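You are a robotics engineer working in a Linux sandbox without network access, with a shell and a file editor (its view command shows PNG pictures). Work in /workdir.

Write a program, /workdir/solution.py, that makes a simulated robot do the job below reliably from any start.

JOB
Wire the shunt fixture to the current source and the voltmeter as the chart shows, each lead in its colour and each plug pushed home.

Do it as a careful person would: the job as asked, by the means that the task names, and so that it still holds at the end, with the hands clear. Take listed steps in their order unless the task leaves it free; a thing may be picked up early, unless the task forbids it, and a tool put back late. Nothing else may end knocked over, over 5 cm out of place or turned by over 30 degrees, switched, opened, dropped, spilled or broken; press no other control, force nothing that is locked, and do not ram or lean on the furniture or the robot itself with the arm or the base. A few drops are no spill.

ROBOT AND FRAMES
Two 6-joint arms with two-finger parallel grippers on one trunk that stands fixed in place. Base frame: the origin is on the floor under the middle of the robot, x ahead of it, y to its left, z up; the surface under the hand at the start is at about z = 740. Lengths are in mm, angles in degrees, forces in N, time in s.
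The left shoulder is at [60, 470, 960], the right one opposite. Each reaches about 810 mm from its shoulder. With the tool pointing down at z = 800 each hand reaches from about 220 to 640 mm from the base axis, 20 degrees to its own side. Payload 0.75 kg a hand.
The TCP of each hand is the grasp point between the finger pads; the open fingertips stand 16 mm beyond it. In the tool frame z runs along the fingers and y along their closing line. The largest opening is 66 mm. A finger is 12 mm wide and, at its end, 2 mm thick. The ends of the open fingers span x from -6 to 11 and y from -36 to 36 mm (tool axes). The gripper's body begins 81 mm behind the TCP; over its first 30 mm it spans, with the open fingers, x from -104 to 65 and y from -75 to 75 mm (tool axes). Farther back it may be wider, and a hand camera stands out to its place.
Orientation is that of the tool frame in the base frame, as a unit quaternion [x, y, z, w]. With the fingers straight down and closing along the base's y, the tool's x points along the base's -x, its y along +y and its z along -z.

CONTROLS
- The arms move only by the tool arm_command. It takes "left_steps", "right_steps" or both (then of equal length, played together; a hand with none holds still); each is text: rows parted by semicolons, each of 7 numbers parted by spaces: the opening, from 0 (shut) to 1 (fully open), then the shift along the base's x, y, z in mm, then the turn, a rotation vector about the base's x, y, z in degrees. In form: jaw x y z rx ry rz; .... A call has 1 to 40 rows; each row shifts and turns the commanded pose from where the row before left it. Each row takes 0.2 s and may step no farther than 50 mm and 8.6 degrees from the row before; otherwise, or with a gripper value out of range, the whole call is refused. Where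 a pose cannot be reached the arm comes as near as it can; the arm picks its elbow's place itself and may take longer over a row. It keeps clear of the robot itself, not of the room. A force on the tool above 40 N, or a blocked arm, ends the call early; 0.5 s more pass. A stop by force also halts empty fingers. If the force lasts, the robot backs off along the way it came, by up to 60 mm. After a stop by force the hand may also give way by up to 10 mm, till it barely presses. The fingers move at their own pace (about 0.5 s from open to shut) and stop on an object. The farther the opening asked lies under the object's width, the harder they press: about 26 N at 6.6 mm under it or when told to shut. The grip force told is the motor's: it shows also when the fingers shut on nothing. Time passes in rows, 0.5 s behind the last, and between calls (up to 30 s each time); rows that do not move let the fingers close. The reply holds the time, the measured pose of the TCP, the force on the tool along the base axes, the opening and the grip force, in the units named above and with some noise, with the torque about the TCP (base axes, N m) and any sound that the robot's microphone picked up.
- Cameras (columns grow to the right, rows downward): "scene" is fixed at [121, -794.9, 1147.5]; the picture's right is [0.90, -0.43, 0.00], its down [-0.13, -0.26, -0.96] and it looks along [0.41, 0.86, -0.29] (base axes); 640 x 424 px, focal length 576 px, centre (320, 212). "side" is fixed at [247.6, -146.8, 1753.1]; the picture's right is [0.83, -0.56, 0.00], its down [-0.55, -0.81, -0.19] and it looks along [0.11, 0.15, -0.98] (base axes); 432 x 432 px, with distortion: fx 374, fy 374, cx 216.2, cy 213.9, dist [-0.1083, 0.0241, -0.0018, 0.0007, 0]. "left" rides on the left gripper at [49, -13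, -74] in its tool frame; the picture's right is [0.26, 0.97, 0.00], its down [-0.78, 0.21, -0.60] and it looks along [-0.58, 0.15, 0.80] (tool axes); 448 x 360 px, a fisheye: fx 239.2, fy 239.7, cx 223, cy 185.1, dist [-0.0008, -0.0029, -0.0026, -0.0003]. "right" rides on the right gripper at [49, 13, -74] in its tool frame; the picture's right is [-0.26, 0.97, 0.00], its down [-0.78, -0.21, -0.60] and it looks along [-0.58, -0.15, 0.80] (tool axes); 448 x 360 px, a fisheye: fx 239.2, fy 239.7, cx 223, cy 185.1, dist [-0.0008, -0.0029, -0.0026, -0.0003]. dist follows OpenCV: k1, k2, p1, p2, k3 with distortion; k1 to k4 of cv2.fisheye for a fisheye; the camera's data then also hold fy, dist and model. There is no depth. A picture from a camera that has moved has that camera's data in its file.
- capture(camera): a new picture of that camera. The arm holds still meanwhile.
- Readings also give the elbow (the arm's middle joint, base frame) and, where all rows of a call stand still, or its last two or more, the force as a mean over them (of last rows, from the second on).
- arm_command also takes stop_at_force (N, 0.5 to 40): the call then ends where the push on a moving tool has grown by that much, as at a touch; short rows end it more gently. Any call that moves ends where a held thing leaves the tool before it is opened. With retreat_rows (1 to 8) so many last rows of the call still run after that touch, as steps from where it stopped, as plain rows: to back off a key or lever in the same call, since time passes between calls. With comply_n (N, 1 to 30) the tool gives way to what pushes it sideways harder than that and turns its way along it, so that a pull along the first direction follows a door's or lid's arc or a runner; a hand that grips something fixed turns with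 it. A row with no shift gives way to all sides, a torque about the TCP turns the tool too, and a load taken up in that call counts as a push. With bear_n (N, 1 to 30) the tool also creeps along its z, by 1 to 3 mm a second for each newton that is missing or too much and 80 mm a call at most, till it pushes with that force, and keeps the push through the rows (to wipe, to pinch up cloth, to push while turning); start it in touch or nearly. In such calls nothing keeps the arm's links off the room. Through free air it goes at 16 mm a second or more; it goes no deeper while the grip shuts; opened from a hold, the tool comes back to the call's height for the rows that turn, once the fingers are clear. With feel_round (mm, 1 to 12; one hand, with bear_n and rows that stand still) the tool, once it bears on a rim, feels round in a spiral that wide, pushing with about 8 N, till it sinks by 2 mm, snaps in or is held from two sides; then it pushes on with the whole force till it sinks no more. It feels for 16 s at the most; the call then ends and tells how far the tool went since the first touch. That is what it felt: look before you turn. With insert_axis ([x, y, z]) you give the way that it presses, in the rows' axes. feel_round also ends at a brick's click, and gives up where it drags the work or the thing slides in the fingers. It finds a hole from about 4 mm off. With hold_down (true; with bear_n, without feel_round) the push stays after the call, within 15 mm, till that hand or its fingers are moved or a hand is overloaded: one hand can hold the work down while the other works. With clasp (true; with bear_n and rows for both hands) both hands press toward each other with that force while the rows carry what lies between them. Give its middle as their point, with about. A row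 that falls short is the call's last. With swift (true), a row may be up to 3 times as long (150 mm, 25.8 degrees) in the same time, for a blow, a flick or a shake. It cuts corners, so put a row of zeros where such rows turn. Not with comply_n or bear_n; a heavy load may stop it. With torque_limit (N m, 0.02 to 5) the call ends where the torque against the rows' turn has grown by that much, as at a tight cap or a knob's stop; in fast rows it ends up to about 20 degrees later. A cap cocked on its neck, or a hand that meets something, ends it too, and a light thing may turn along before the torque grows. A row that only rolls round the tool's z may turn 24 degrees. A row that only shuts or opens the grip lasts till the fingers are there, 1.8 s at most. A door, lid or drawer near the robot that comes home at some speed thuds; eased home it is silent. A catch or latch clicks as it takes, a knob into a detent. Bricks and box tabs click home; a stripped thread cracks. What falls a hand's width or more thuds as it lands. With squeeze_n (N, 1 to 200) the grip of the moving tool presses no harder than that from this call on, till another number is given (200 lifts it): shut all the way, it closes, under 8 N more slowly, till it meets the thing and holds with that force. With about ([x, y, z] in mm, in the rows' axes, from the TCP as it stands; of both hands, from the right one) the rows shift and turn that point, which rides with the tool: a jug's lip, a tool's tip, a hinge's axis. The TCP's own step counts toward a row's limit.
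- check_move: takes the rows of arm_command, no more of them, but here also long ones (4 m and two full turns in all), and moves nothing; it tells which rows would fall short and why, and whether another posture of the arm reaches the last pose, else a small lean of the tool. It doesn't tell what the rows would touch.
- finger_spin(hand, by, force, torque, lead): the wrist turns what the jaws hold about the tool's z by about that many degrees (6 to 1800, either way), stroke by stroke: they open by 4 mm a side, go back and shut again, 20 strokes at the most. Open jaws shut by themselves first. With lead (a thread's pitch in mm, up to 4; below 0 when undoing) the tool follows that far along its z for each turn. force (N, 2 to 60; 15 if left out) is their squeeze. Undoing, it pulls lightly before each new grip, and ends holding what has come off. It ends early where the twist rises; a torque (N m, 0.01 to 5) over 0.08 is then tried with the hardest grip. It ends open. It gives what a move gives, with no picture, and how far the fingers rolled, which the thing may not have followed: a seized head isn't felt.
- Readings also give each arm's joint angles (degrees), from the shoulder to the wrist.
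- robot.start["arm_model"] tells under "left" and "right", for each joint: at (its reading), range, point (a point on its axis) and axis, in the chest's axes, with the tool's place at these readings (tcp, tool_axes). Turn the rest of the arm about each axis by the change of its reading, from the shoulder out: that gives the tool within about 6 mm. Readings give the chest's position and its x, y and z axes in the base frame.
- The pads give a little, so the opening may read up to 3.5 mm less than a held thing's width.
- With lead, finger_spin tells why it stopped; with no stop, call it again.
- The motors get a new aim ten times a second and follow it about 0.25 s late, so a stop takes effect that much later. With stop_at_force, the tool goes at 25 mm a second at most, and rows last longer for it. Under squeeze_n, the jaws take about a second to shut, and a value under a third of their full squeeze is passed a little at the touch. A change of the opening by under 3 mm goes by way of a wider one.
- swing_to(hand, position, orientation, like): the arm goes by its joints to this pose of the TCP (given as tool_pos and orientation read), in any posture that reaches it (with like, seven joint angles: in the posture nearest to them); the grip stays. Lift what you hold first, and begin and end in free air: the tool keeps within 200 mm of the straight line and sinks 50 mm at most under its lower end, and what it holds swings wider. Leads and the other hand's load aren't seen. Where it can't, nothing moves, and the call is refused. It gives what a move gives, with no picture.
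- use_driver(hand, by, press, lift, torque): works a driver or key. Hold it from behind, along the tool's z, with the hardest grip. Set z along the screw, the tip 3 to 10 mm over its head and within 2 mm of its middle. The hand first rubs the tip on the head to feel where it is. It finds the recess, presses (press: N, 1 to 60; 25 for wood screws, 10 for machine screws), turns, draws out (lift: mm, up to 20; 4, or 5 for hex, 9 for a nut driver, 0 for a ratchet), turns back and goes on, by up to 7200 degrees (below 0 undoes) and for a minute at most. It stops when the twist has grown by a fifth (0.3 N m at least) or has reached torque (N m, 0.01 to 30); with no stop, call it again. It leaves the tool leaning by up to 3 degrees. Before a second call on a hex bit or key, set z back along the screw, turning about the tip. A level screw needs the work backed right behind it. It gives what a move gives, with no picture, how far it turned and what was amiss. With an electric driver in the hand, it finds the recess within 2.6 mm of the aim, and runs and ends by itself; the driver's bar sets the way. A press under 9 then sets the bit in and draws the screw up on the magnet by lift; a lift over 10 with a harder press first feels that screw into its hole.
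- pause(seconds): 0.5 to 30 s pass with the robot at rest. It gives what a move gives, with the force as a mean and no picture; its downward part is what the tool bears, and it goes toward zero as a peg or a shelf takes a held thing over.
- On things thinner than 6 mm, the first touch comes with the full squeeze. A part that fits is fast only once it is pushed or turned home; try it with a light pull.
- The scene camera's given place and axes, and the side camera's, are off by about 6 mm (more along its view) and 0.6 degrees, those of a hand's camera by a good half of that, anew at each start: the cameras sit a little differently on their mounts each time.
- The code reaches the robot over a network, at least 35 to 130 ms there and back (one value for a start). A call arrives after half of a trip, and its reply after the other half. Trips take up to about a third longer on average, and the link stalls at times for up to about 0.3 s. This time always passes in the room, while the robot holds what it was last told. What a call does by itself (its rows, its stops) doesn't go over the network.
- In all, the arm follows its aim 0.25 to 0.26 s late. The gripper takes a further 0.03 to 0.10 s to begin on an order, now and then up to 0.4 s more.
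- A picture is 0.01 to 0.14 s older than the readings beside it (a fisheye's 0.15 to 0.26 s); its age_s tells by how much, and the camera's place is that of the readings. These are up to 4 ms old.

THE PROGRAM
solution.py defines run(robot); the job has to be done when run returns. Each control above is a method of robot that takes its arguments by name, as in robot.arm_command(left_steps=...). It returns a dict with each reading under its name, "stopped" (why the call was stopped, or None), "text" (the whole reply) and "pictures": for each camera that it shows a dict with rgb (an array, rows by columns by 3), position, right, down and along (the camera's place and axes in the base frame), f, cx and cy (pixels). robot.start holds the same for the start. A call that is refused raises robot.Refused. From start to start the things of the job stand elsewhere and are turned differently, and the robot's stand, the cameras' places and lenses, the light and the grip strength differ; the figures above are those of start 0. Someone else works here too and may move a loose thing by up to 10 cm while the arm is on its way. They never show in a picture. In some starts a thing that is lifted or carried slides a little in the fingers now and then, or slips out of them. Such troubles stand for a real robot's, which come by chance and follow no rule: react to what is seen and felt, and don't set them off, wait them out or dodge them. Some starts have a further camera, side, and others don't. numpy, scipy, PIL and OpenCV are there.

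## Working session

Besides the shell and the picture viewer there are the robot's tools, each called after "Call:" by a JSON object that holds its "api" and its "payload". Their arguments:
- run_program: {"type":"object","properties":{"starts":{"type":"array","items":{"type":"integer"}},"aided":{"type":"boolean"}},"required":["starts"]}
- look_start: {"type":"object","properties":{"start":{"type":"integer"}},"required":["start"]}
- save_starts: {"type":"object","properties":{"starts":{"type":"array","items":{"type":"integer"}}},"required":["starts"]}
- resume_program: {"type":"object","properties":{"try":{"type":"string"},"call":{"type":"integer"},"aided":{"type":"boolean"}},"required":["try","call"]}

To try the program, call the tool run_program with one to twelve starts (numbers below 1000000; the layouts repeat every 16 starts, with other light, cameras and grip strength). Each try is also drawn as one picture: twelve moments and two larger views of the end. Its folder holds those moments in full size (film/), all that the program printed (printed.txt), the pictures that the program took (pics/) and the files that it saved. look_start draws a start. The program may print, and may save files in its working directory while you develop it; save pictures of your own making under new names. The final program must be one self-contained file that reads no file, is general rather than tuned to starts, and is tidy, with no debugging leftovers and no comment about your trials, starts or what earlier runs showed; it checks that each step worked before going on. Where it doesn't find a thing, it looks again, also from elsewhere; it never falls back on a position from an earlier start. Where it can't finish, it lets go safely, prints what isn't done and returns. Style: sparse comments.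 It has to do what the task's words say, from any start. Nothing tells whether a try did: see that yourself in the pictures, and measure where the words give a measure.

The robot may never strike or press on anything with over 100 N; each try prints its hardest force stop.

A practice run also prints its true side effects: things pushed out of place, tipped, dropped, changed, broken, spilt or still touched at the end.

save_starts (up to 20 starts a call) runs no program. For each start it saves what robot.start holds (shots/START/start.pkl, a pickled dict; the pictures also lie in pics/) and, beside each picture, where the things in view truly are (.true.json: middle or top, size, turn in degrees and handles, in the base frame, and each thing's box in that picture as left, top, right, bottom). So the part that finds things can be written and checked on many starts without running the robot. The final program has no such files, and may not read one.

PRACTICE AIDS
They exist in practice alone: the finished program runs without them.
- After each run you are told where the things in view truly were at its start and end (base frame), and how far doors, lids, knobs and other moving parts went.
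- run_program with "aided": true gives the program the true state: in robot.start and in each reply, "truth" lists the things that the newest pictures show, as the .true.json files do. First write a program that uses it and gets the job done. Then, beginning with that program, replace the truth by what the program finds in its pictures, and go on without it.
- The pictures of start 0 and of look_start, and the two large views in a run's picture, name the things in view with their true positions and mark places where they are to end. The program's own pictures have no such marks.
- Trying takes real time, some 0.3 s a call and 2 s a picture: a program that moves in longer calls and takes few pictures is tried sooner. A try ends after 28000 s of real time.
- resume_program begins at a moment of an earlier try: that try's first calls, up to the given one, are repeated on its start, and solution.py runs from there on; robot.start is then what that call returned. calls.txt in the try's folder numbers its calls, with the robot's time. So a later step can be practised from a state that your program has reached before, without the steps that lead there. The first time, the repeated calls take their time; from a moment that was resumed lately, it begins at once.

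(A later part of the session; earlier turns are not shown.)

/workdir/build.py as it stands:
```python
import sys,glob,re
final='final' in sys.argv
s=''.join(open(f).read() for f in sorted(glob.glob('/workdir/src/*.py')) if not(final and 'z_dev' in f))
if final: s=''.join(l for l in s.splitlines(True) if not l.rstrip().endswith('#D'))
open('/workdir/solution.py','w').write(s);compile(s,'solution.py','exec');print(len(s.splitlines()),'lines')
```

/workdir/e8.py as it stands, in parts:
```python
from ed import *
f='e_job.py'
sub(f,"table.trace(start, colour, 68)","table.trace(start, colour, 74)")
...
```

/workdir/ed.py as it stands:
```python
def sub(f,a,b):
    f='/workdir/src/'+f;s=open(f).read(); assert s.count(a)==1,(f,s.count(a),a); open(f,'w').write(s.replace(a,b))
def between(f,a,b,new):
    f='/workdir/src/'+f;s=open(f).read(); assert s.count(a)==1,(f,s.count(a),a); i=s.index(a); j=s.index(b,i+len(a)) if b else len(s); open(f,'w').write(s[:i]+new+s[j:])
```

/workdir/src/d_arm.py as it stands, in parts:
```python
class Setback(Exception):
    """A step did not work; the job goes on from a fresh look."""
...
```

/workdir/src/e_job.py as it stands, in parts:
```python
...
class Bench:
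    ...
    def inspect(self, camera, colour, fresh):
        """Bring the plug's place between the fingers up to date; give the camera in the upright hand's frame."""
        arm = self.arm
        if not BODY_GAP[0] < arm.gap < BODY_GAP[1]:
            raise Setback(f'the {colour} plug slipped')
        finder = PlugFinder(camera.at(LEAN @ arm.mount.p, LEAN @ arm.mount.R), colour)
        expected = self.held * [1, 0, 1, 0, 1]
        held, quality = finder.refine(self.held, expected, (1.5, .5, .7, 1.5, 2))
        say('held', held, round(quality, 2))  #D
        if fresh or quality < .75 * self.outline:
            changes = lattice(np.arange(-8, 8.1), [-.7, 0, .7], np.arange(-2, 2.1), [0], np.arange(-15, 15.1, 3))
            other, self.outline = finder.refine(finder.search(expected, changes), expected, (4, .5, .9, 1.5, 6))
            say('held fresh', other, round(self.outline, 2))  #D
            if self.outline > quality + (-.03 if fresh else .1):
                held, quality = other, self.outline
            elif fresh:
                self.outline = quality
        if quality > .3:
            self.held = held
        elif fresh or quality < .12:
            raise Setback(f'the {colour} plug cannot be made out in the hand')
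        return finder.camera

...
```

View /workdir/v/a.png

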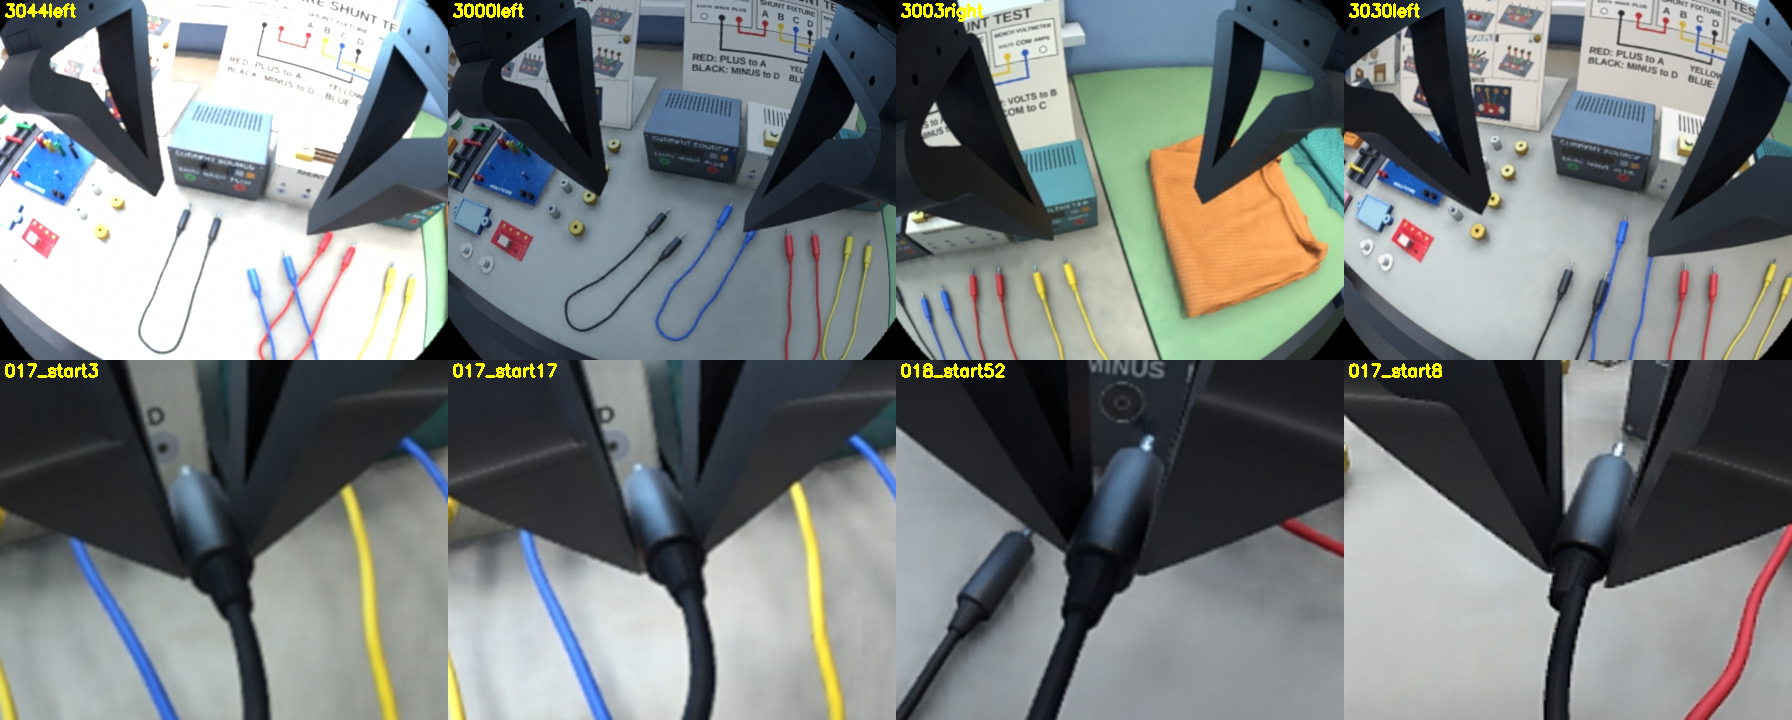

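```bash
cd /workdir && cat > /tmp/e.py <<'E'
from ed import *
sub('e_job.py','''        elif fresh or quality < .12:
            raise Setback(f'the {colour} plug cannot be made out in the hand')
''','''        elif quality < .12 or (fresh and self.attempts[self.socket] < 2):
            raise Setback(f'the {colour} plug cannot be made out in the hand')
        elif fresh:
            self.outline = 1.
''')
E
PYTHONPATH=. python3 /tmp/e.py && python3 build.py && python3 -c "import solution"
```

```text
1707 lines
```

Call:
{"api": "run_program", "payload": {"starts": [2004,2007,3044,3000,3050,3003,3021,3030,3042,3036,3028,3013], "aided": true}}

```text
start 2004: the program ran to its end; ended at 966 s after 594 calls; force stops 0; side effects: none; picture: runs/026_start2004/film.png
truly, at the start (base frame, mm): red patch lead middle [332.0, -68.0, 744.0]; red banana plug middle [448.0, -90.0, 746.0], turned -115.0 degrees; red banana plug middle [430.0, -131.0, 746.0], turned -113.0 degrees; black patch lead middle [314.0, 103.0, 743.0]; black banana plug middle [429.0, 126.0, 746.0], turned -91.0 degrees; black banana plug middle [428.0, 78.0, 746.0], turned -91.0 degrees; yellow patch lead middle [287.0, -204.0, 743.0]; yellow banana plug middle [404.0, -214.0, 746.0], turned -107.0 degrees; yellow banana plug middle [391.0, -260.0, 746.0], turned -107.0 degrees; blue patch lead middle [281.0, -70.0, 743.0]; blue banana plug middle [369.0, 8.0, 747.0], turned -62.0 degrees; blue banana plug middle [397.0, -38.0, 746.0], turned -64.0 degrees; bench voltmeter middle [553.0, -215.0, 787.0], turned -90.0 degrees; current source middle [540.0, 97.0, 787.0], turned -88.0 degrees; brass thumb nut middle [365.0, 237.0, 750.0], turned -90.0 degrees; brass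 thumb nut middle [420.0, 237.0, 750.0], turned -90.0 degrees
truly, at the end (base frame, mm): red patch lead middle [397.0, -31.0, 763.0]; red banana plug middle [474.0, 55.0, 776.0], turned -86.0 degrees; red banana plug middle [486.0, -1.0, 776.0], turned -91.0 degrees; black patch lead middle [377.0, -20.0, 761.0]; black banana plug middle [472.0, 93.0, 776.0], turned -87.0 degrees; black banana plug middle [484.0, -115.0, 776.0], turned -91.0 degrees; yellow patch lead middle [376.0, -106.0, 755.0]; yellow banana plug middle [486.0, -39.0, 776.0], turned -91.0 degrees; yellow banana plug middle [484.0, -177.0, 776.0], turned -90.0 degrees; blue patch lead middle [400.0, -120.0, 766.0]; blue banana plug middle [484.0, -215.0, 776.0], turned -91.0 degrees; blue banana plug middle [485.0, -77.0, 776.0], turned -92.0 degrees; brass thumb nut middle [365.0, 237.0, 750.0], turned -90.0 degrees; steel pillar middle [380.0, 290.0, 752.0], turned -90.0 degrees; red test board middle [310.0, 360.0, 748.0], turned -94.0 degrees; white retaining cap middle [250.0, 389.0, 748.0], turned -90.0 degrees
All eight plugs are home.

start 2007: the program ran to its end; ended at 879 s after 543 calls; force stops 0; side effects: none; picture: runs/026_start2007/film.png
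truly, at the start (base frame, mm): red patch lead middle [324.0, -110.0, 743.0]; red banana plug middle [434.0, -69.0, 746.0], turned -81.0 degrees; red banana plug middle [442.0, -116.0, 746.0], turned -81.0 degrees; black patch lead middle [270.0, 154.0, 743.0]; black banana plug middle [377.0, 202.0, 746.0], turned -78.0 degrees; black banana plug middle [387.0, 155.0, 746.0], turned -78.0 degrees; yellow patch lead middle [363.0, -211.0, 743.0]; yellow banana plug middle [467.0, -156.0, 746.0], turned -74.0 degrees; yellow banana plug middle [480.0, -202.0, 746.0], turned -74.0 degrees; blue patch lead middle [302.0, 42.0, 743.0]; blue banana plug middle [419.0, 30.0, 746.0], turned -108.0 degrees; blue banana plug middle [404.0, -16.0, 746.0], turned -108.0 degrees; current source middle [537.0, 150.0, 787.0], turned -87.0 degrees; brass thumb nut middle [365.0, 287.0, 750.0], turned -90.0 degrees; brass thumb nut middle [420.0, 287.0, 750.0], turned -90.0 degrees; shunt fixture middle [553.0, -10.0, 797.0], turned -90.0 degrees
truly, at the end (base frame, mm): red patch lead middle [364.0, 70.0, 759.0]; red banana plug middle [471.0, 108.0, 776.0], turned -87.0 degrees; red banana plug middle [484.0, 46.0, 776.0], turned -89.0 degrees; black patch lead middle [377.0, 32.0, 759.0]; black banana plug middle [468.0, 146.0, 776.0], turned -87.0 degrees; black banana plug middle [485.0, -68.0, 776.0], turned -90.0 degrees; yellow patch lead middle [391.0, -72.0, 758.0]; yellow banana plug middle [484.0, 8.0, 776.0], turned -89.0 degrees; yellow banana plug middle [516.0, -133.0, 776.0], turned -89.0 degrees; blue patch lead middle [391.0, -107.0, 759.0]; blue banana plug middle [485.0, -30.0, 776.0], turned -89.0 degrees; blue banana plug middle [516.0, -171.0, 776.0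], turned -90.0 degrees; brass thumb nut middle [365.0, 287.0, 750.0], turned -90.0 degrees; steel pillar middle [380.0, 340.0, 752.0], turned -90.0 degrees; brass thumb nut middle [420.0, 287.0, 750.0], turned -90.0 degrees; steel pillar middle [430.0, 340.0, 752.0], turned -90.0 degrees
All eight plugs are home.

start 3044: the program ran to its end; ended at 1022 s after 610 calls; force stops 0; side effects: none; picture: runs/026_start3044/film.png
truly, at the start (base frame, mm): red patch lead middle [332.0, -68.0, 744.0]; red banana plug middle [448.0, -90.0, 746.0], turned -115.0 degrees; red banana plug middle [430.0, -131.0, 746.0], turned -113.0 degrees; black patch lead middle [314.0, 103.0, 743.0]; black banana plug middle [429.0, 126.0, 746.0], turned -91.0 degrees; black banana plug middle [428.0, 78.0, 746.0], turned -91.0 degrees; yellow patch lead middle [287.0, -204.0, 743.0]; yellow banana plug middle [404.0, -214.0, 746.0], turned -107.0 degrees; yellow banana plug middle [391.0, -260.0, 746.0], turned -107.0 degrees; blue patch lead middle [281.0, -70.0, 743.0]; blue banana plug middle [369.0, 8.0, 747.0], turned -62.0 degrees; blue banana plug middle [397.0, -38.0, 746.0], turned -64.0 degrees; current source middle [540.0, 97.0, 787.0], turned -88.0 degrees; bench voltmeter middle [553.0, -215.0, 787.0], turned -90.0 degrees; shunt fixture middle [553.0, -60.0, 797.0], turned -90.0 degrees; brass thumb nut middle [365.0, 237.0, 750.0], turned -90.0 degrees
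truly, at the end (base frame, mm): red patch lead middle [414.0, -37.0, 768.0]; red banana plug middle [473.0, 57.0, 776.0], turned -87.0 degrees; red banana plug middle [487.0, -1.0, 776.0], turned -91.0 degrees; black patch lead middle [377.0, -16.0, 760.0]; black banana plug middle [471.0, 95.0, 776.0], turned -88.0 degrees; black banana plug middle [484.0, -115.0, 776.0], turned -92.0 degrees; yellow patch lead middle [376.0, -104.0, 757.0]; yellow banana plug middle [486.0, -39.0, 776.0], turned -91.0 degrees; yellow banana plug middle [485.0, -176.0, 776.0], turned -90.0 degrees; blue patch lead middle [413.0, -133.0, 762.0]; blue banana plug middle [484.0, -214.0, 776.0], turned -91.0 degrees; blue banana plug middle [485.0, -77.0, 776.0], turned -92.0 degrees; brass thumb nut middle [365.0, 237.0, 750.0], turned -90.0 degrees; steel pillar middle [380.0, 290.0, 752.0], turned -90.0 degrees; red test board middle [310.0, 360.0, 748.0], turned -94.0 degrees; white retaining cap middle [250.0, 389.0, 748.0], turned -90.0 degrees
All eight plugs are home.

start 3000: the program ran to its end; ended at 1046 s after 638 calls; force stops 0; side effects: none; picture: runs/026_start3000/film.png
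truly, at the start (base frame, mm): red patch lead middle [298.0, -66.0, 743.0]; red banana plug middle [410.0, -30.0, 746.0], turned -83.0 degrees; red banana plug middle [416.0, -77.0, 746.0], turned -84.0 degrees; black patch lead middle [294.0, 213.0, 743.0]; black banana plug middle [410.0, 172.0, 746.0], turned -114.0 degrees; black banana plug middle [377.0, 142.0, 746.0], turned -118.0 degrees; yellow patch lead middle [303.0, -143.0, 743.0]; yellow banana plug middle [421.0, -148.0, 746.0], turned -106.0 degrees; yellow banana plug middle [407.0, -194.0, 746.0], turned -106.0 degrees; blue patch lead middle [328.0, 95.0, 743.0]; blue banana plug middle [443.0, 76.0, 746.0], turned -110.0 degrees; blue banana plug middle [428.0, 30.0, 746.0], turned -113.0 degrees; brass thumb nut middle [365.0, 287.0, 750.0], turned -90.0 degrees; current source middle [553.0, 145.0, 787.0], turned -90.0 degrees; brass thumb nut middle [420.0, 287.0, 750.0], turned -90.0 degrees; brass thumb nut middle [475.0, 287.0, 750.0], turned -90.0 degrees
truly, at the end (base frame, mm): red patch lead middle [372.0, 69.0, 758.0]; red banana plug middle [484.0, 107.0, 776.0], turned -90.0 degrees; red banana plug middle [484.0, 47.0, 776.0], turned -90.0 degrees; black patch lead middle [384.0, 39.0, 758.0]; black banana plug middle [484.0, 145.0, 776.0], turned -90.0 degrees; black banana plug middle [484.0, -67.0, 776.0], turned -91.0 degrees; yellow patch lead middle [371.0, -63.0, 758.0]; yellow banana plug middle [484.0, 9.0, 776.0], turned -90.0 degrees; yellow banana plug middle [477.0, -136.0, 776.0], turned -87.0 degrees; blue patch lead middle [378.0, -79.0, 759.0]; blue banana plug middle [484.0, -29.0, 776.0], turned -90.0 degrees; blue banana plug middle [478.0, -174.0,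 776.0], turned -88.0 degrees; brass thumb nut middle [365.0, 287.0, 750.0], turned -90.0 degrees; steel pillar middle [380.0, 340.0, 752.0], turned -90.0 degrees; brass thumb nut middle [420.0, 287.0, 750.0], turned -90.0 degrees; red test board middle [310.0, 410.0, 748.0], turned -94.0 degrees
Trying again: the red lead is caught on the way
Trying again: the fingers did not close on the lead alone
Trying again: the fingers did not close on the lead alone
All eight plugs are home.

start 3050: the program ran to its end; ended at 863 s after 535 calls; force stops 0; side effects: none; picture: runs/026_start3050/film.png
truly, at the start (base frame, mm): red patch lead middle [315.0, -49.0, 743.0]; red banana plug middle [431.0, -22.0, 746.0], turned -82.0 degrees; red banana plug middle [430.0, -69.0, 746.0], turned -93.0 degrees; black patch lead middle [289.0, 221.0, 743.0]; black banana plug middle [396.0, 172.0, 746.0], turned -126.0 degrees; black banana plug middle [368.0, 133.0, 746.0], turned -126.0 degrees; yellow patch lead middle [315.0, -125.0, 744.0]; yellow banana plug middle [428.0, -162.0, 746.0], turned -114.0 degrees; yellow banana plug middle [403.0, -199.0, 746.0], turned -118.0 degrees; blue patch lead middle [279.0, 2.0, 744.0]; blue banana plug middle [380.0, 64.0, 746.0], turned -69.0 degrees; blue banana plug middle [395.0, 19.0, 746.0], turned -74.0 degrees; bench voltmeter middle [553.0, -165.0, 787.0], turned -90.0 degrees; current source middle [534.0, 150.0, 787.0], turned -88.0 degrees; brass thumb nut middle [365.0, 287.0, 750.0], turned -90.0 degrees; shunt fixture middle [553.0, -10.0, 797.0], turned -90.0 degrees
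truly, at the end (base frame, mm): red patch lead middle [367.0, 59.0, 788.0]; red banana plug middle [467.0, 110.0, 776.0], turned -88.0 degrees; red banana plug middle [484.0, 45.0, 776.0], turned -89.0 degrees; black patch lead middle [376.0, 31.0, 759.0]; black banana plug middle [465.0, 147.0, 776.0], turned -87.0 degrees; black banana plug middle [486.0, -69.0, 776.0], turned -90.0 degrees; yellow patch lead middle [375.0, -58.0, 758.0]; yellow banana plug middle [485.0, 7.0, 776.0], turned -89.0 degrees; yellow banana plug middle [485.0, -126.0, 776.0], turned -91.0 degrees; blue patch lead middle [374.0, -97.0, 760.0]; blue banana plug middle [486.0, -31.0, 776.0], turned -89.0 degrees; blue banana plug middle [485.0, -164.0, 776.0], turned -91.0 degrees; brass thumb nut middle [365.0, 287.0, 750.0], turned -90.0 degrees; steel pillar middle [380.0, 340.0, 752.0], turned -90.0 degrees; brass thumb nut middle [420.0, 287.0, 750.0], turned -90.0 degrees; steel pillar middle [430.0, 340.0, 752.0], turned -90.0 degrees
Trying again: the fingers did not close on the lead alone
All eight plugs are home.

start 3003: the program ran to its end; ended at 789 s after 494 calls; force stops 0; side effects: none; picture: runs/026_start3003/film.png
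truly, at the start (base frame, mm): red patch lead middle [321.0, -34.0, 743.0]; red banana plug middle [438.0, -12.0, 746.0], turned -92.0 degrees; red banana plug middle [435.0, -60.0, 746.0], turned -92.0 degrees; black patch lead middle [320.0, 128.0, 743.0]; black banana plug middle [404.0, 211.0, 746.0], turned -57.0 degrees; black banana plug middle [430.0, 170.0, 746.0], turned -57.0 degrees; yellow patch lead middle [315.0, -157.0, 743.0]; yellow banana plug middle [428.0, -123.0, 746.0], turned -85.0 degrees; yellow banana plug middle [432.0, -171.0, 746.0], turned -85.0 degrees; blue patch lead middle [299.0, 40.0, 743.0]; blue banana plug middle [405.0, 93.0, 746.0], turned -74.0 degrees; blue banana plug middle [417.0, 46.0, 746.0], turned -74.0 degrees; bench voltmeter middle [553.0, -165.0, 787.0], turned -90.0 degrees; brass thumb nut middle [365.0, 287.0, 750.0], turned -90.0 degrees; brass thumb nut middle [420.0, 287.0, 750.0], turned -90.0 degrees; current source middle [549.0, 152.0, 787.0], turned -85.0 degrees
truly, at the end (base frame, mm): red patch lead middle [391.0, 27.0, 765.0]; red banana plug middle [483.0, 108.0, 776.0], turned -85.0 degrees; red banana plug middle [484.0, 42.0, 776.0], turned -88.0 degrees; black patch lead middle [386.0, 21.0, 762.0]; black banana plug middle [480.0, 146.0, 776.0], turned -85.0 degrees; black banana plug middle [489.0, -71.0, 776.0], turned -88.0 degrees; yellow patch lead middle [375.0, -59.0, 756.0]; yellow banana plug middle [486.0, 4.0, 776.0], turned -87.0 degrees; yellow banana plug middle [484.0, -126.0, 776.0], turned -91.0 degrees; blue patch lead middle [375.0, -90.0, 760.0]; blue banana plug middle [488.0, -34.0, 776.0], turned -88.0 degrees; blue banana plug middle [484.0, -164.0, 776.0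], turned -91.0 degrees; brass thumb nut middle [365.0, 287.0, 750.0], turned -90.0 degrees; steel pillar middle [380.0, 340.0, 752.0], turned -90.0 degrees; brass thumb nut middle [420.0, 287.0, 750.0], turned -90.0 degrees; red test board middle [310.0, 410.0, 748.0], turned -94.0 degrees
All eight plugs are home.

start 3021: the program ran to its end; ended at 871 s after 529 calls; force stops 0; side effects: none; picture: runs/026_start3021/film.png
truly, at the start (base frame, mm): red patch lead middle [290.0, -36.0, 743.0]; red banana plug middle [408.0, -29.0, 746.0], turned -98.0 degrees; red banana plug middle [401.0, -77.0, 746.0], turned -98.0 degrees; black patch lead middle [267.0, 152.0, 743.0]; black banana plug middle [379.0, 188.0, 746.0], turned -84.0 degrees; black banana plug middle [384.0, 140.0, 746.0], turned -84.0 degrees; yellow patch lead middle [288.0, -137.0, 743.0]; yellow banana plug middle [401.0, -169.0, 746.0], turned -118.0 degrees; yellow banana plug middle [378.0, -211.0, 746.0], turned -118.0 degrees; blue patch lead middle [263.0, 54.0, 743.0]; blue banana plug middle [381.0, 56.0, 746.0], turned -101.0 degrees; blue banana plug middle [372.0, 9.0, 746.0], turned -101.0 degrees; brass thumb nut middle [365.0, 287.0, 750.0], turned -90.0 degrees; bench voltmeter middle [565.0, -167.0, 787.0], turned -91.0 degrees; brass thumb nut middle [420.0, 287.0, 750.0], turned -90.0 degrees; shunt fixture middle [553.0, -10.0, 797.0], turned -90.0 degrees
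truly, at the end (base frame, mm): red patch lead middle [372.0, 76.0, 758.0]; red banana plug middle [484.0, 107.0, 776.0], turned -90.0 degrees; red banana plug middle [486.0, 49.0, 776.0], turned -89.0 degrees; black patch lead middle [384.0, 38.0, 762.0]; black banana plug middle [484.0, 145.0, 776.0], turned -89.0 degrees; black banana plug middle [488.0, -65.0, 776.0], turned -90.0 degrees; yellow patch lead middle [381.0, -60.0, 762.0]; yellow banana plug middle [487.0, 11.0, 776.0], turned -89.0 degrees; yellow banana plug middle [497.0, -126.0, 776.0], turned -92.0 degrees; blue patch lead middle [381.0, -97.0, 758.0]; blue banana plug middle [487.0, -27.0, 776.0], turned -89.0 degrees; blue banana plug middle [496.0, -164.0, 776.0], turned -92.0 degrees; brass thumb nut middle [365.0, 287.0, 750.0], turned -90.0 degrees; steel pillar middle [380.0, 340.0, 752.0], turned -90.0 degrees; brass thumb nut middle [420.0, 287.0, 750.0], turned -90.0 degrees; steel pillar middle [430.0, 340.0, 752.0], turned -90.0 degrees
All eight plugs are home.

start 3030: the program ran to its end; ended at 825 s after 501 calls; force stops 0; side effects: none; picture: runs/026_start3030/film.png
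truly, at the start (base frame, mm): red patch lead middle [261.0, -40.0, 743.0]; red banana plug middle [375.0, -11.0, 746.0], turned -88.0 degrees; red banana plug middle [377.0, -59.0, 746.0], turned -88.0 degrees; black patch lead middle [225.0, 128.0, 742.0]; black banana plug middle [341.0, 146.0, 746.0], turned -93.0 degrees; black banana plug middle [339.0, 99.0, 746.0], turned -93.0 degrees; yellow patch lead middle [291.0, -146.0, 743.0]; yellow banana plug middle [405.0, -175.0, 746.0], turned -116.0 degrees; yellow banana plug middle [384.0, -218.0, 746.0], turned -116.0 degrees; blue patch lead middle [313.0, 65.0, 743.0]; blue banana plug middle [429.0, 90.0, 746.0], turned -91.0 degrees; blue banana plug middle [428.0, 42.0, 746.0], turned -91.0 degrees; brass thumb nut middle [365.0, 287.0, 750.0], turned -90.0 degrees; current source middle [553.0, 145.0, 787.0], turned -90.0 degrees; brass thumb nut middle [420.0, 287.0, 750.0], turned -90.0 degrees; brass thumb nut middle [475.0, 287.0, 750.0], turned -90.0 degrees
truly, at the end (base frame, mm): red patch lead middle [378.0, 49.0, 758.0]; red banana plug middle [484.0, 107.0, 776.0], turned -90.0 degrees; red banana plug middle [484.0, 47.0, 776.0], turned -89.0 degrees; black patch lead middle [387.0, 46.0, 758.0]; black banana plug middle [484.0, 145.0, 776.0], turned -90.0 degrees; black banana plug middle [484.0, -67.0, 776.0], turned -90.0 degrees; yellow patch lead middle [373.0, -56.0, 763.0]; yellow banana plug middle [484.0, 9.0, 776.0], turned -90.0 degrees; yellow banana plug middle [484.0, -127.0, 776.0], turned -90.0 degrees; blue patch lead middle [383.0, -67.0, 760.0]; blue banana plug middle [484.0, -29.0, 776.0], turned -90.0 degrees; blue banana plug middle [484.0, -164.0, 776.0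], turned -91.0 degrees; brass thumb nut middle [365.0, 287.0, 750.0], turned -90.0 degrees; steel pillar middle [380.0, 340.0, 752.0], turned -90.0 degrees; brass thumb nut middle [420.0, 287.0, 750.0], turned -90.0 degrees; steel pillar middle [430.0, 340.0, 752.0], turned -90.0 degrees
Trying again: the fingers did not close on the lead alone
All eight plugs are home.

start 3042: the program ran to its end; ended at 1443 s after 856 calls; force stops 0; side effects: none; picture: runs/026_start3042/film.png
truly, at the start (base frame, mm): red patch lead middle [286.0, -66.0, 743.0]; red banana plug middle [403.0, -57.0, 746.0], turned -97.0 degrees; red banana plug middle [397.0, -104.0, 746.0], turned -97.0 degrees; black patch lead middle [318.0, 150.0, 743.0]; black banana plug middle [422.0, 210.0, 746.0], turned -67.0 degrees; black banana plug middle [432.0, 165.0, 746.0], turned -70.0 degrees; yellow patch lead middle [269.0, -153.0, 743.0]; yellow banana plug middle [385.0, -170.0, 746.0], turned -110.0 degrees; yellow banana plug middle [368.0, -215.0, 746.0], turned -110.0 degrees; blue patch lead middle [300.0, 63.0, 745.0]; blue banana plug middle [421.0, 71.0, 746.0], turned 97.0 degrees; blue banana plug middle [403.0, 43.0, 747.0], turned 70.0 degrees; current source middle [553.0, 145.0, 787.0], turned -90.0 degrees; brass thumb nut middle [365.0, 287.0, 750.0], turned -90.0 degrees; shunt fixture middle [553.0, -10.0, 797.0], turned -90.0 degrees; brass thumb nut middle [420.0, 287.0, 750.0], turned -90.0 degrees
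truly, at the end (base frame, mm): red patch lead middle [372.0, 71.0, 759.0]; red banana plug middle [485.0, 106.0, 776.0], turned -89.0 degrees; red banana plug middle [484.0, 45.0, 776.0], turned -89.0 degrees; black patch lead middle [385.0, 35.0, 758.0]; black banana plug middle [484.0, 144.0, 776.0], turned -89.0 degrees; black banana plug middle [486.0, -68.0, 776.0], turned -89.0 degrees; yellow patch lead middle [388.0, -69.0, 760.0]; yellow banana plug middle [485.0, 7.0, 776.0], turned -88.0 degrees; yellow banana plug middle [509.0, -134.0, 776.0], turned -100.0 degrees; blue patch lead middle [401.0, -100.0, 760.0]; blue banana plug middle [486.0, -31.0, 776.0], turned 91.0 degrees; blue banana plug middle [505.0, -171.0, 776.0], turned 79.0 degrees; brass thumb nut middle [365.0, 287.0, 750.0], turned -90.0 degrees; steel pillar middle [380.0, 340.0, 752.0], turned -90.0 degrees; brass thumb nut middle [420.0, 287.0, 750.0], turned -90.0 degrees; steel pillar middle [430.0, 340.0, 752.0], turned -90.0 degrees
Trying again: socket C is not where it was
Trying again: something lies in the way of the fingers
Trying again: something lies in the way of the fingers
Trying again: the pin does not enter socket A
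Trying again: socket B is not where it was
All eight plugs are home.

start 3036: the program ran to its end; ended at 941 s after 578 calls; force stops 0; side effects: none; picture: runs/026_start3036/film.png
truly, at the start (base frame, mm): red patch lead middle [292.0, -50.0, 743.0]; red banana plug middle [409.0, -48.0, 746.0], turned -101.0 degrees; red banana plug middle [400.0, -95.0, 746.0], turned -101.0 degrees; black patch lead middle [315.0, 126.0, 743.0]; black banana plug middle [408.0, 200.0, 746.0], turned -63.0 degrees; black banana plug middle [428.0, 156.0, 746.0], turned -64.0 degrees; yellow patch lead middle [249.0, -176.0, 743.0]; yellow banana plug middle [363.0, -147.0, 746.0], turned -88.0 degrees; yellow banana plug middle [365.0, -195.0, 746.0], turned -88.0 degrees; blue patch lead middle [314.0, 3.0, 746.0]; blue banana plug middle [416.0, 52.0, 746.0], turned 120.0 degrees; blue banana plug middle [425.0, 26.0, 747.0], turned 99.0 degrees; bench voltmeter middle [567.0, -169.0, 787.0], turned -89.0 degrees; shunt fixture middle [553.0, -10.0, 797.0], turned -90.0 degrees; brass thumb nut middle [365.0, 287.0, 750.0], turned -90.0 degrees; current source middle [553.0, 145.0, 787.0], turned -90.0 degrees
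truly, at the end (base frame, mm): red patch lead middle [371.0, 75.0, 758.0]; red banana plug middle [484.0, 107.0, 776.0], turned -90.0 degrees; red banana plug middle [484.0, 46.0, 776.0], turned -90.0 degrees; black patch lead middle [385.0, 38.0, 759.0]; black banana plug middle [484.0, 145.0, 776.0], turned -90.0 degrees; black banana plug middle [485.0, -68.0, 776.0], turned -90.0 degrees; yellow patch lead middle [383.0, -72.0, 760.0]; yellow banana plug middle [485.0, 8.0, 776.0], turned -89.0 degrees; yellow banana plug middle [498.0, -132.0, 776.0], turned -90.0 degrees; blue patch lead middle [383.0, -91.0, 761.0]; blue banana plug middle [498.0, -170.0, 776.0], turned 90.0 degrees; blue banana plug middle [485.0, -30.0, 776.0], turned 90.0 degrees; brass thumb nut middle [365.0, 287.0, 750.0], turned -90.0 degrees; steel pillar middle [380.0, 340.0, 752.0], turned -90.0 degrees; brass thumb nut middle [420.0, 287.0, 750.0], turned -90.0 degrees; red test board middle [310.0, 410.0, 748.0], turned -94.0 degrees
Trying again: the blue lead is caught on the way
All eight plugs are home.

start 3028: the program ran to its end; ended at 994 s after 597 calls; force stops 0; side effects: none; picture: runs/026_start3028/film.png
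truly, at the start (base frame, mm): red patch lead middle [332.0, -68.0, 744.0]; red banana plug middle [448.0, -90.0, 746.0], turned -115.0 degrees; red banana plug middle [430.0, -131.0, 746.0], turned -113.0 degrees; black patch lead middle [314.0, 103.0, 743.0]; black banana plug middle [429.0, 126.0, 746.0], turned -91.0 degrees; black banana plug middle [428.0, 78.0, 746.0], turned -91.0 degrees; yellow patch lead middle [287.0, -204.0, 743.0]; yellow banana plug middle [404.0, -214.0, 746.0], turned -107.0 degrees; yellow banana plug middle [391.0, -260.0, 746.0], turned -107.0 degrees; blue patch lead middle [281.0, -70.0, 743.0]; blue banana plug middle [369.0, 8.0, 747.0], turned -62.0 degrees; blue banana plug middle [397.0, -38.0, 746.0], turned -64.0 degrees; current source middle [540.0, 97.0, 787.0], turned -88.0 degrees; brass thumb nut middle [365.0, 237.0, 750.0], turned -90.0 degrees; brass thumb nut middle [420.0, 237.0, 750.0], turned -90.0 degrees; shunt fixture middle [553.0, -60.0, 797.0], turned -90.0 degrees
truly, at the end (base frame, mm): red patch lead middle [426.0, -47.0, 769.0]; red banana plug middle [473.0, 56.0, 776.0], turned -87.0 degrees; red banana plug middle [485.0, -7.0, 776.0], turned -87.0 degrees; black patch lead middle [381.0, -20.0, 760.0]; black banana plug middle [471.0, 95.0, 776.0], turned -88.0 degrees; black banana plug middle [489.0, -121.0, 776.0], turned -89.0 degrees; yellow patch lead middle [376.0, -110.0, 754.0]; yellow banana plug middle [486.0, -45.0, 776.0], turned -88.0 degrees; yellow banana plug middle [485.0, -176.0, 776.0], turned -91.0 degrees; blue patch lead middle [412.0, -138.0, 766.0]; blue banana plug middle [487.0, -83.0, 776.0], turned -88.0 degrees; blue banana plug middle [484.0, -214.0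, 776.0], turned -91.0 degrees; brass thumb nut middle [365.0, 237.0, 750.0], turned -90.0 degrees; steel pillar middle [380.0, 290.0, 752.0], turned -90.0 degrees; red test board middle [310.0, 360.0, 748.0], turned -94.0 degrees; brass thumb nut middle [420.0, 237.0, 750.0], turned -90.0 degrees
All eight plugs are home.

start 3013: the program ran to its end; ended at 883 s after 529 calls; force stops 0; side effects: none; picture: runs/026_start3013/film.png
truly, at the start (base frame, mm): red patch lead middle [273.0, -87.0, 743.0]; red banana plug middle [375.0, -29.0, 746.0], turned -72.0 degrees; red banana plug middle [390.0, -74.0, 746.0], turned -72.0 degrees; black patch lead middle [316.0, 132.0, 743.0]; black banana plug middle [428.0, 169.0, 746.0], turned -83.0 degrees; black banana plug middle [433.0, 121.0, 746.0], turned -83.0 degrees; yellow patch lead middle [278.0, -164.0, 743.0]; yellow banana plug middle [391.0, -132.0, 746.0], turned -86.0 degrees; yellow banana plug middle [394.0, -180.0, 746.0], turned -86.0 degrees; blue patch lead middle [331.0, 21.0, 743.0]; blue banana plug middle [439.0, 70.0, 746.0], turned -78.0 degrees; blue banana plug middle [449.0, 23.0, 746.0], turned -78.0 degrees; brass thumb nut middle [365.0, 287.0, 750.0], turned -90.0 degrees; bench voltmeter middle [553.0, -165.0, 787.0], turned -90.0 degrees; current source middle [548.0, 148.0, 787.0], turned -88.0 degrees; brass thumb nut middle [420.0, 287.0, 750.0], turned -90.0 degrees
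truly, at the end (base frame, mm): red patch lead middle [377.0, 48.0, 758.0]; red banana plug middle [480.0, 107.0, 776.0], turned -87.0 degrees; red banana plug middle [484.0, 47.0, 776.0], turned -90.0 degrees; black patch lead middle [384.0, 45.0, 757.0]; black banana plug middle [479.0, 145.0, 776.0], turned -87.0 degrees; black banana plug middle [484.0, -67.0, 776.0], turned -91.0 degrees; yellow patch lead middle [374.0, -55.0, 762.0]; yellow banana plug middle [484.0, 9.0, 776.0], turned -90.0 degrees; yellow banana plug middle [485.0, -126.0, 776.0], turned -91.0 degrees; blue patch lead middle [383.0, -66.0, 759.0]; blue banana plug middle [484.0, -29.0, 776.0], turned -90.0 degrees; blue banana plug middle [484.0, -164.0, 776.0], turned -91.0 degrees; brass thumb nut middle [365.0, 287.0, 750.0], turned -90.0 degrees; steel pillar middle [380.0, 340.0, 752.0], turned -90.0 degrees; brass thumb nut middle [420.0, 287.0, 750.0], turned -90.0 degrees; steel pillar middle [430.0, 340.0, 752.0], turned -90.0 degrees
All eight plugs are home.
```

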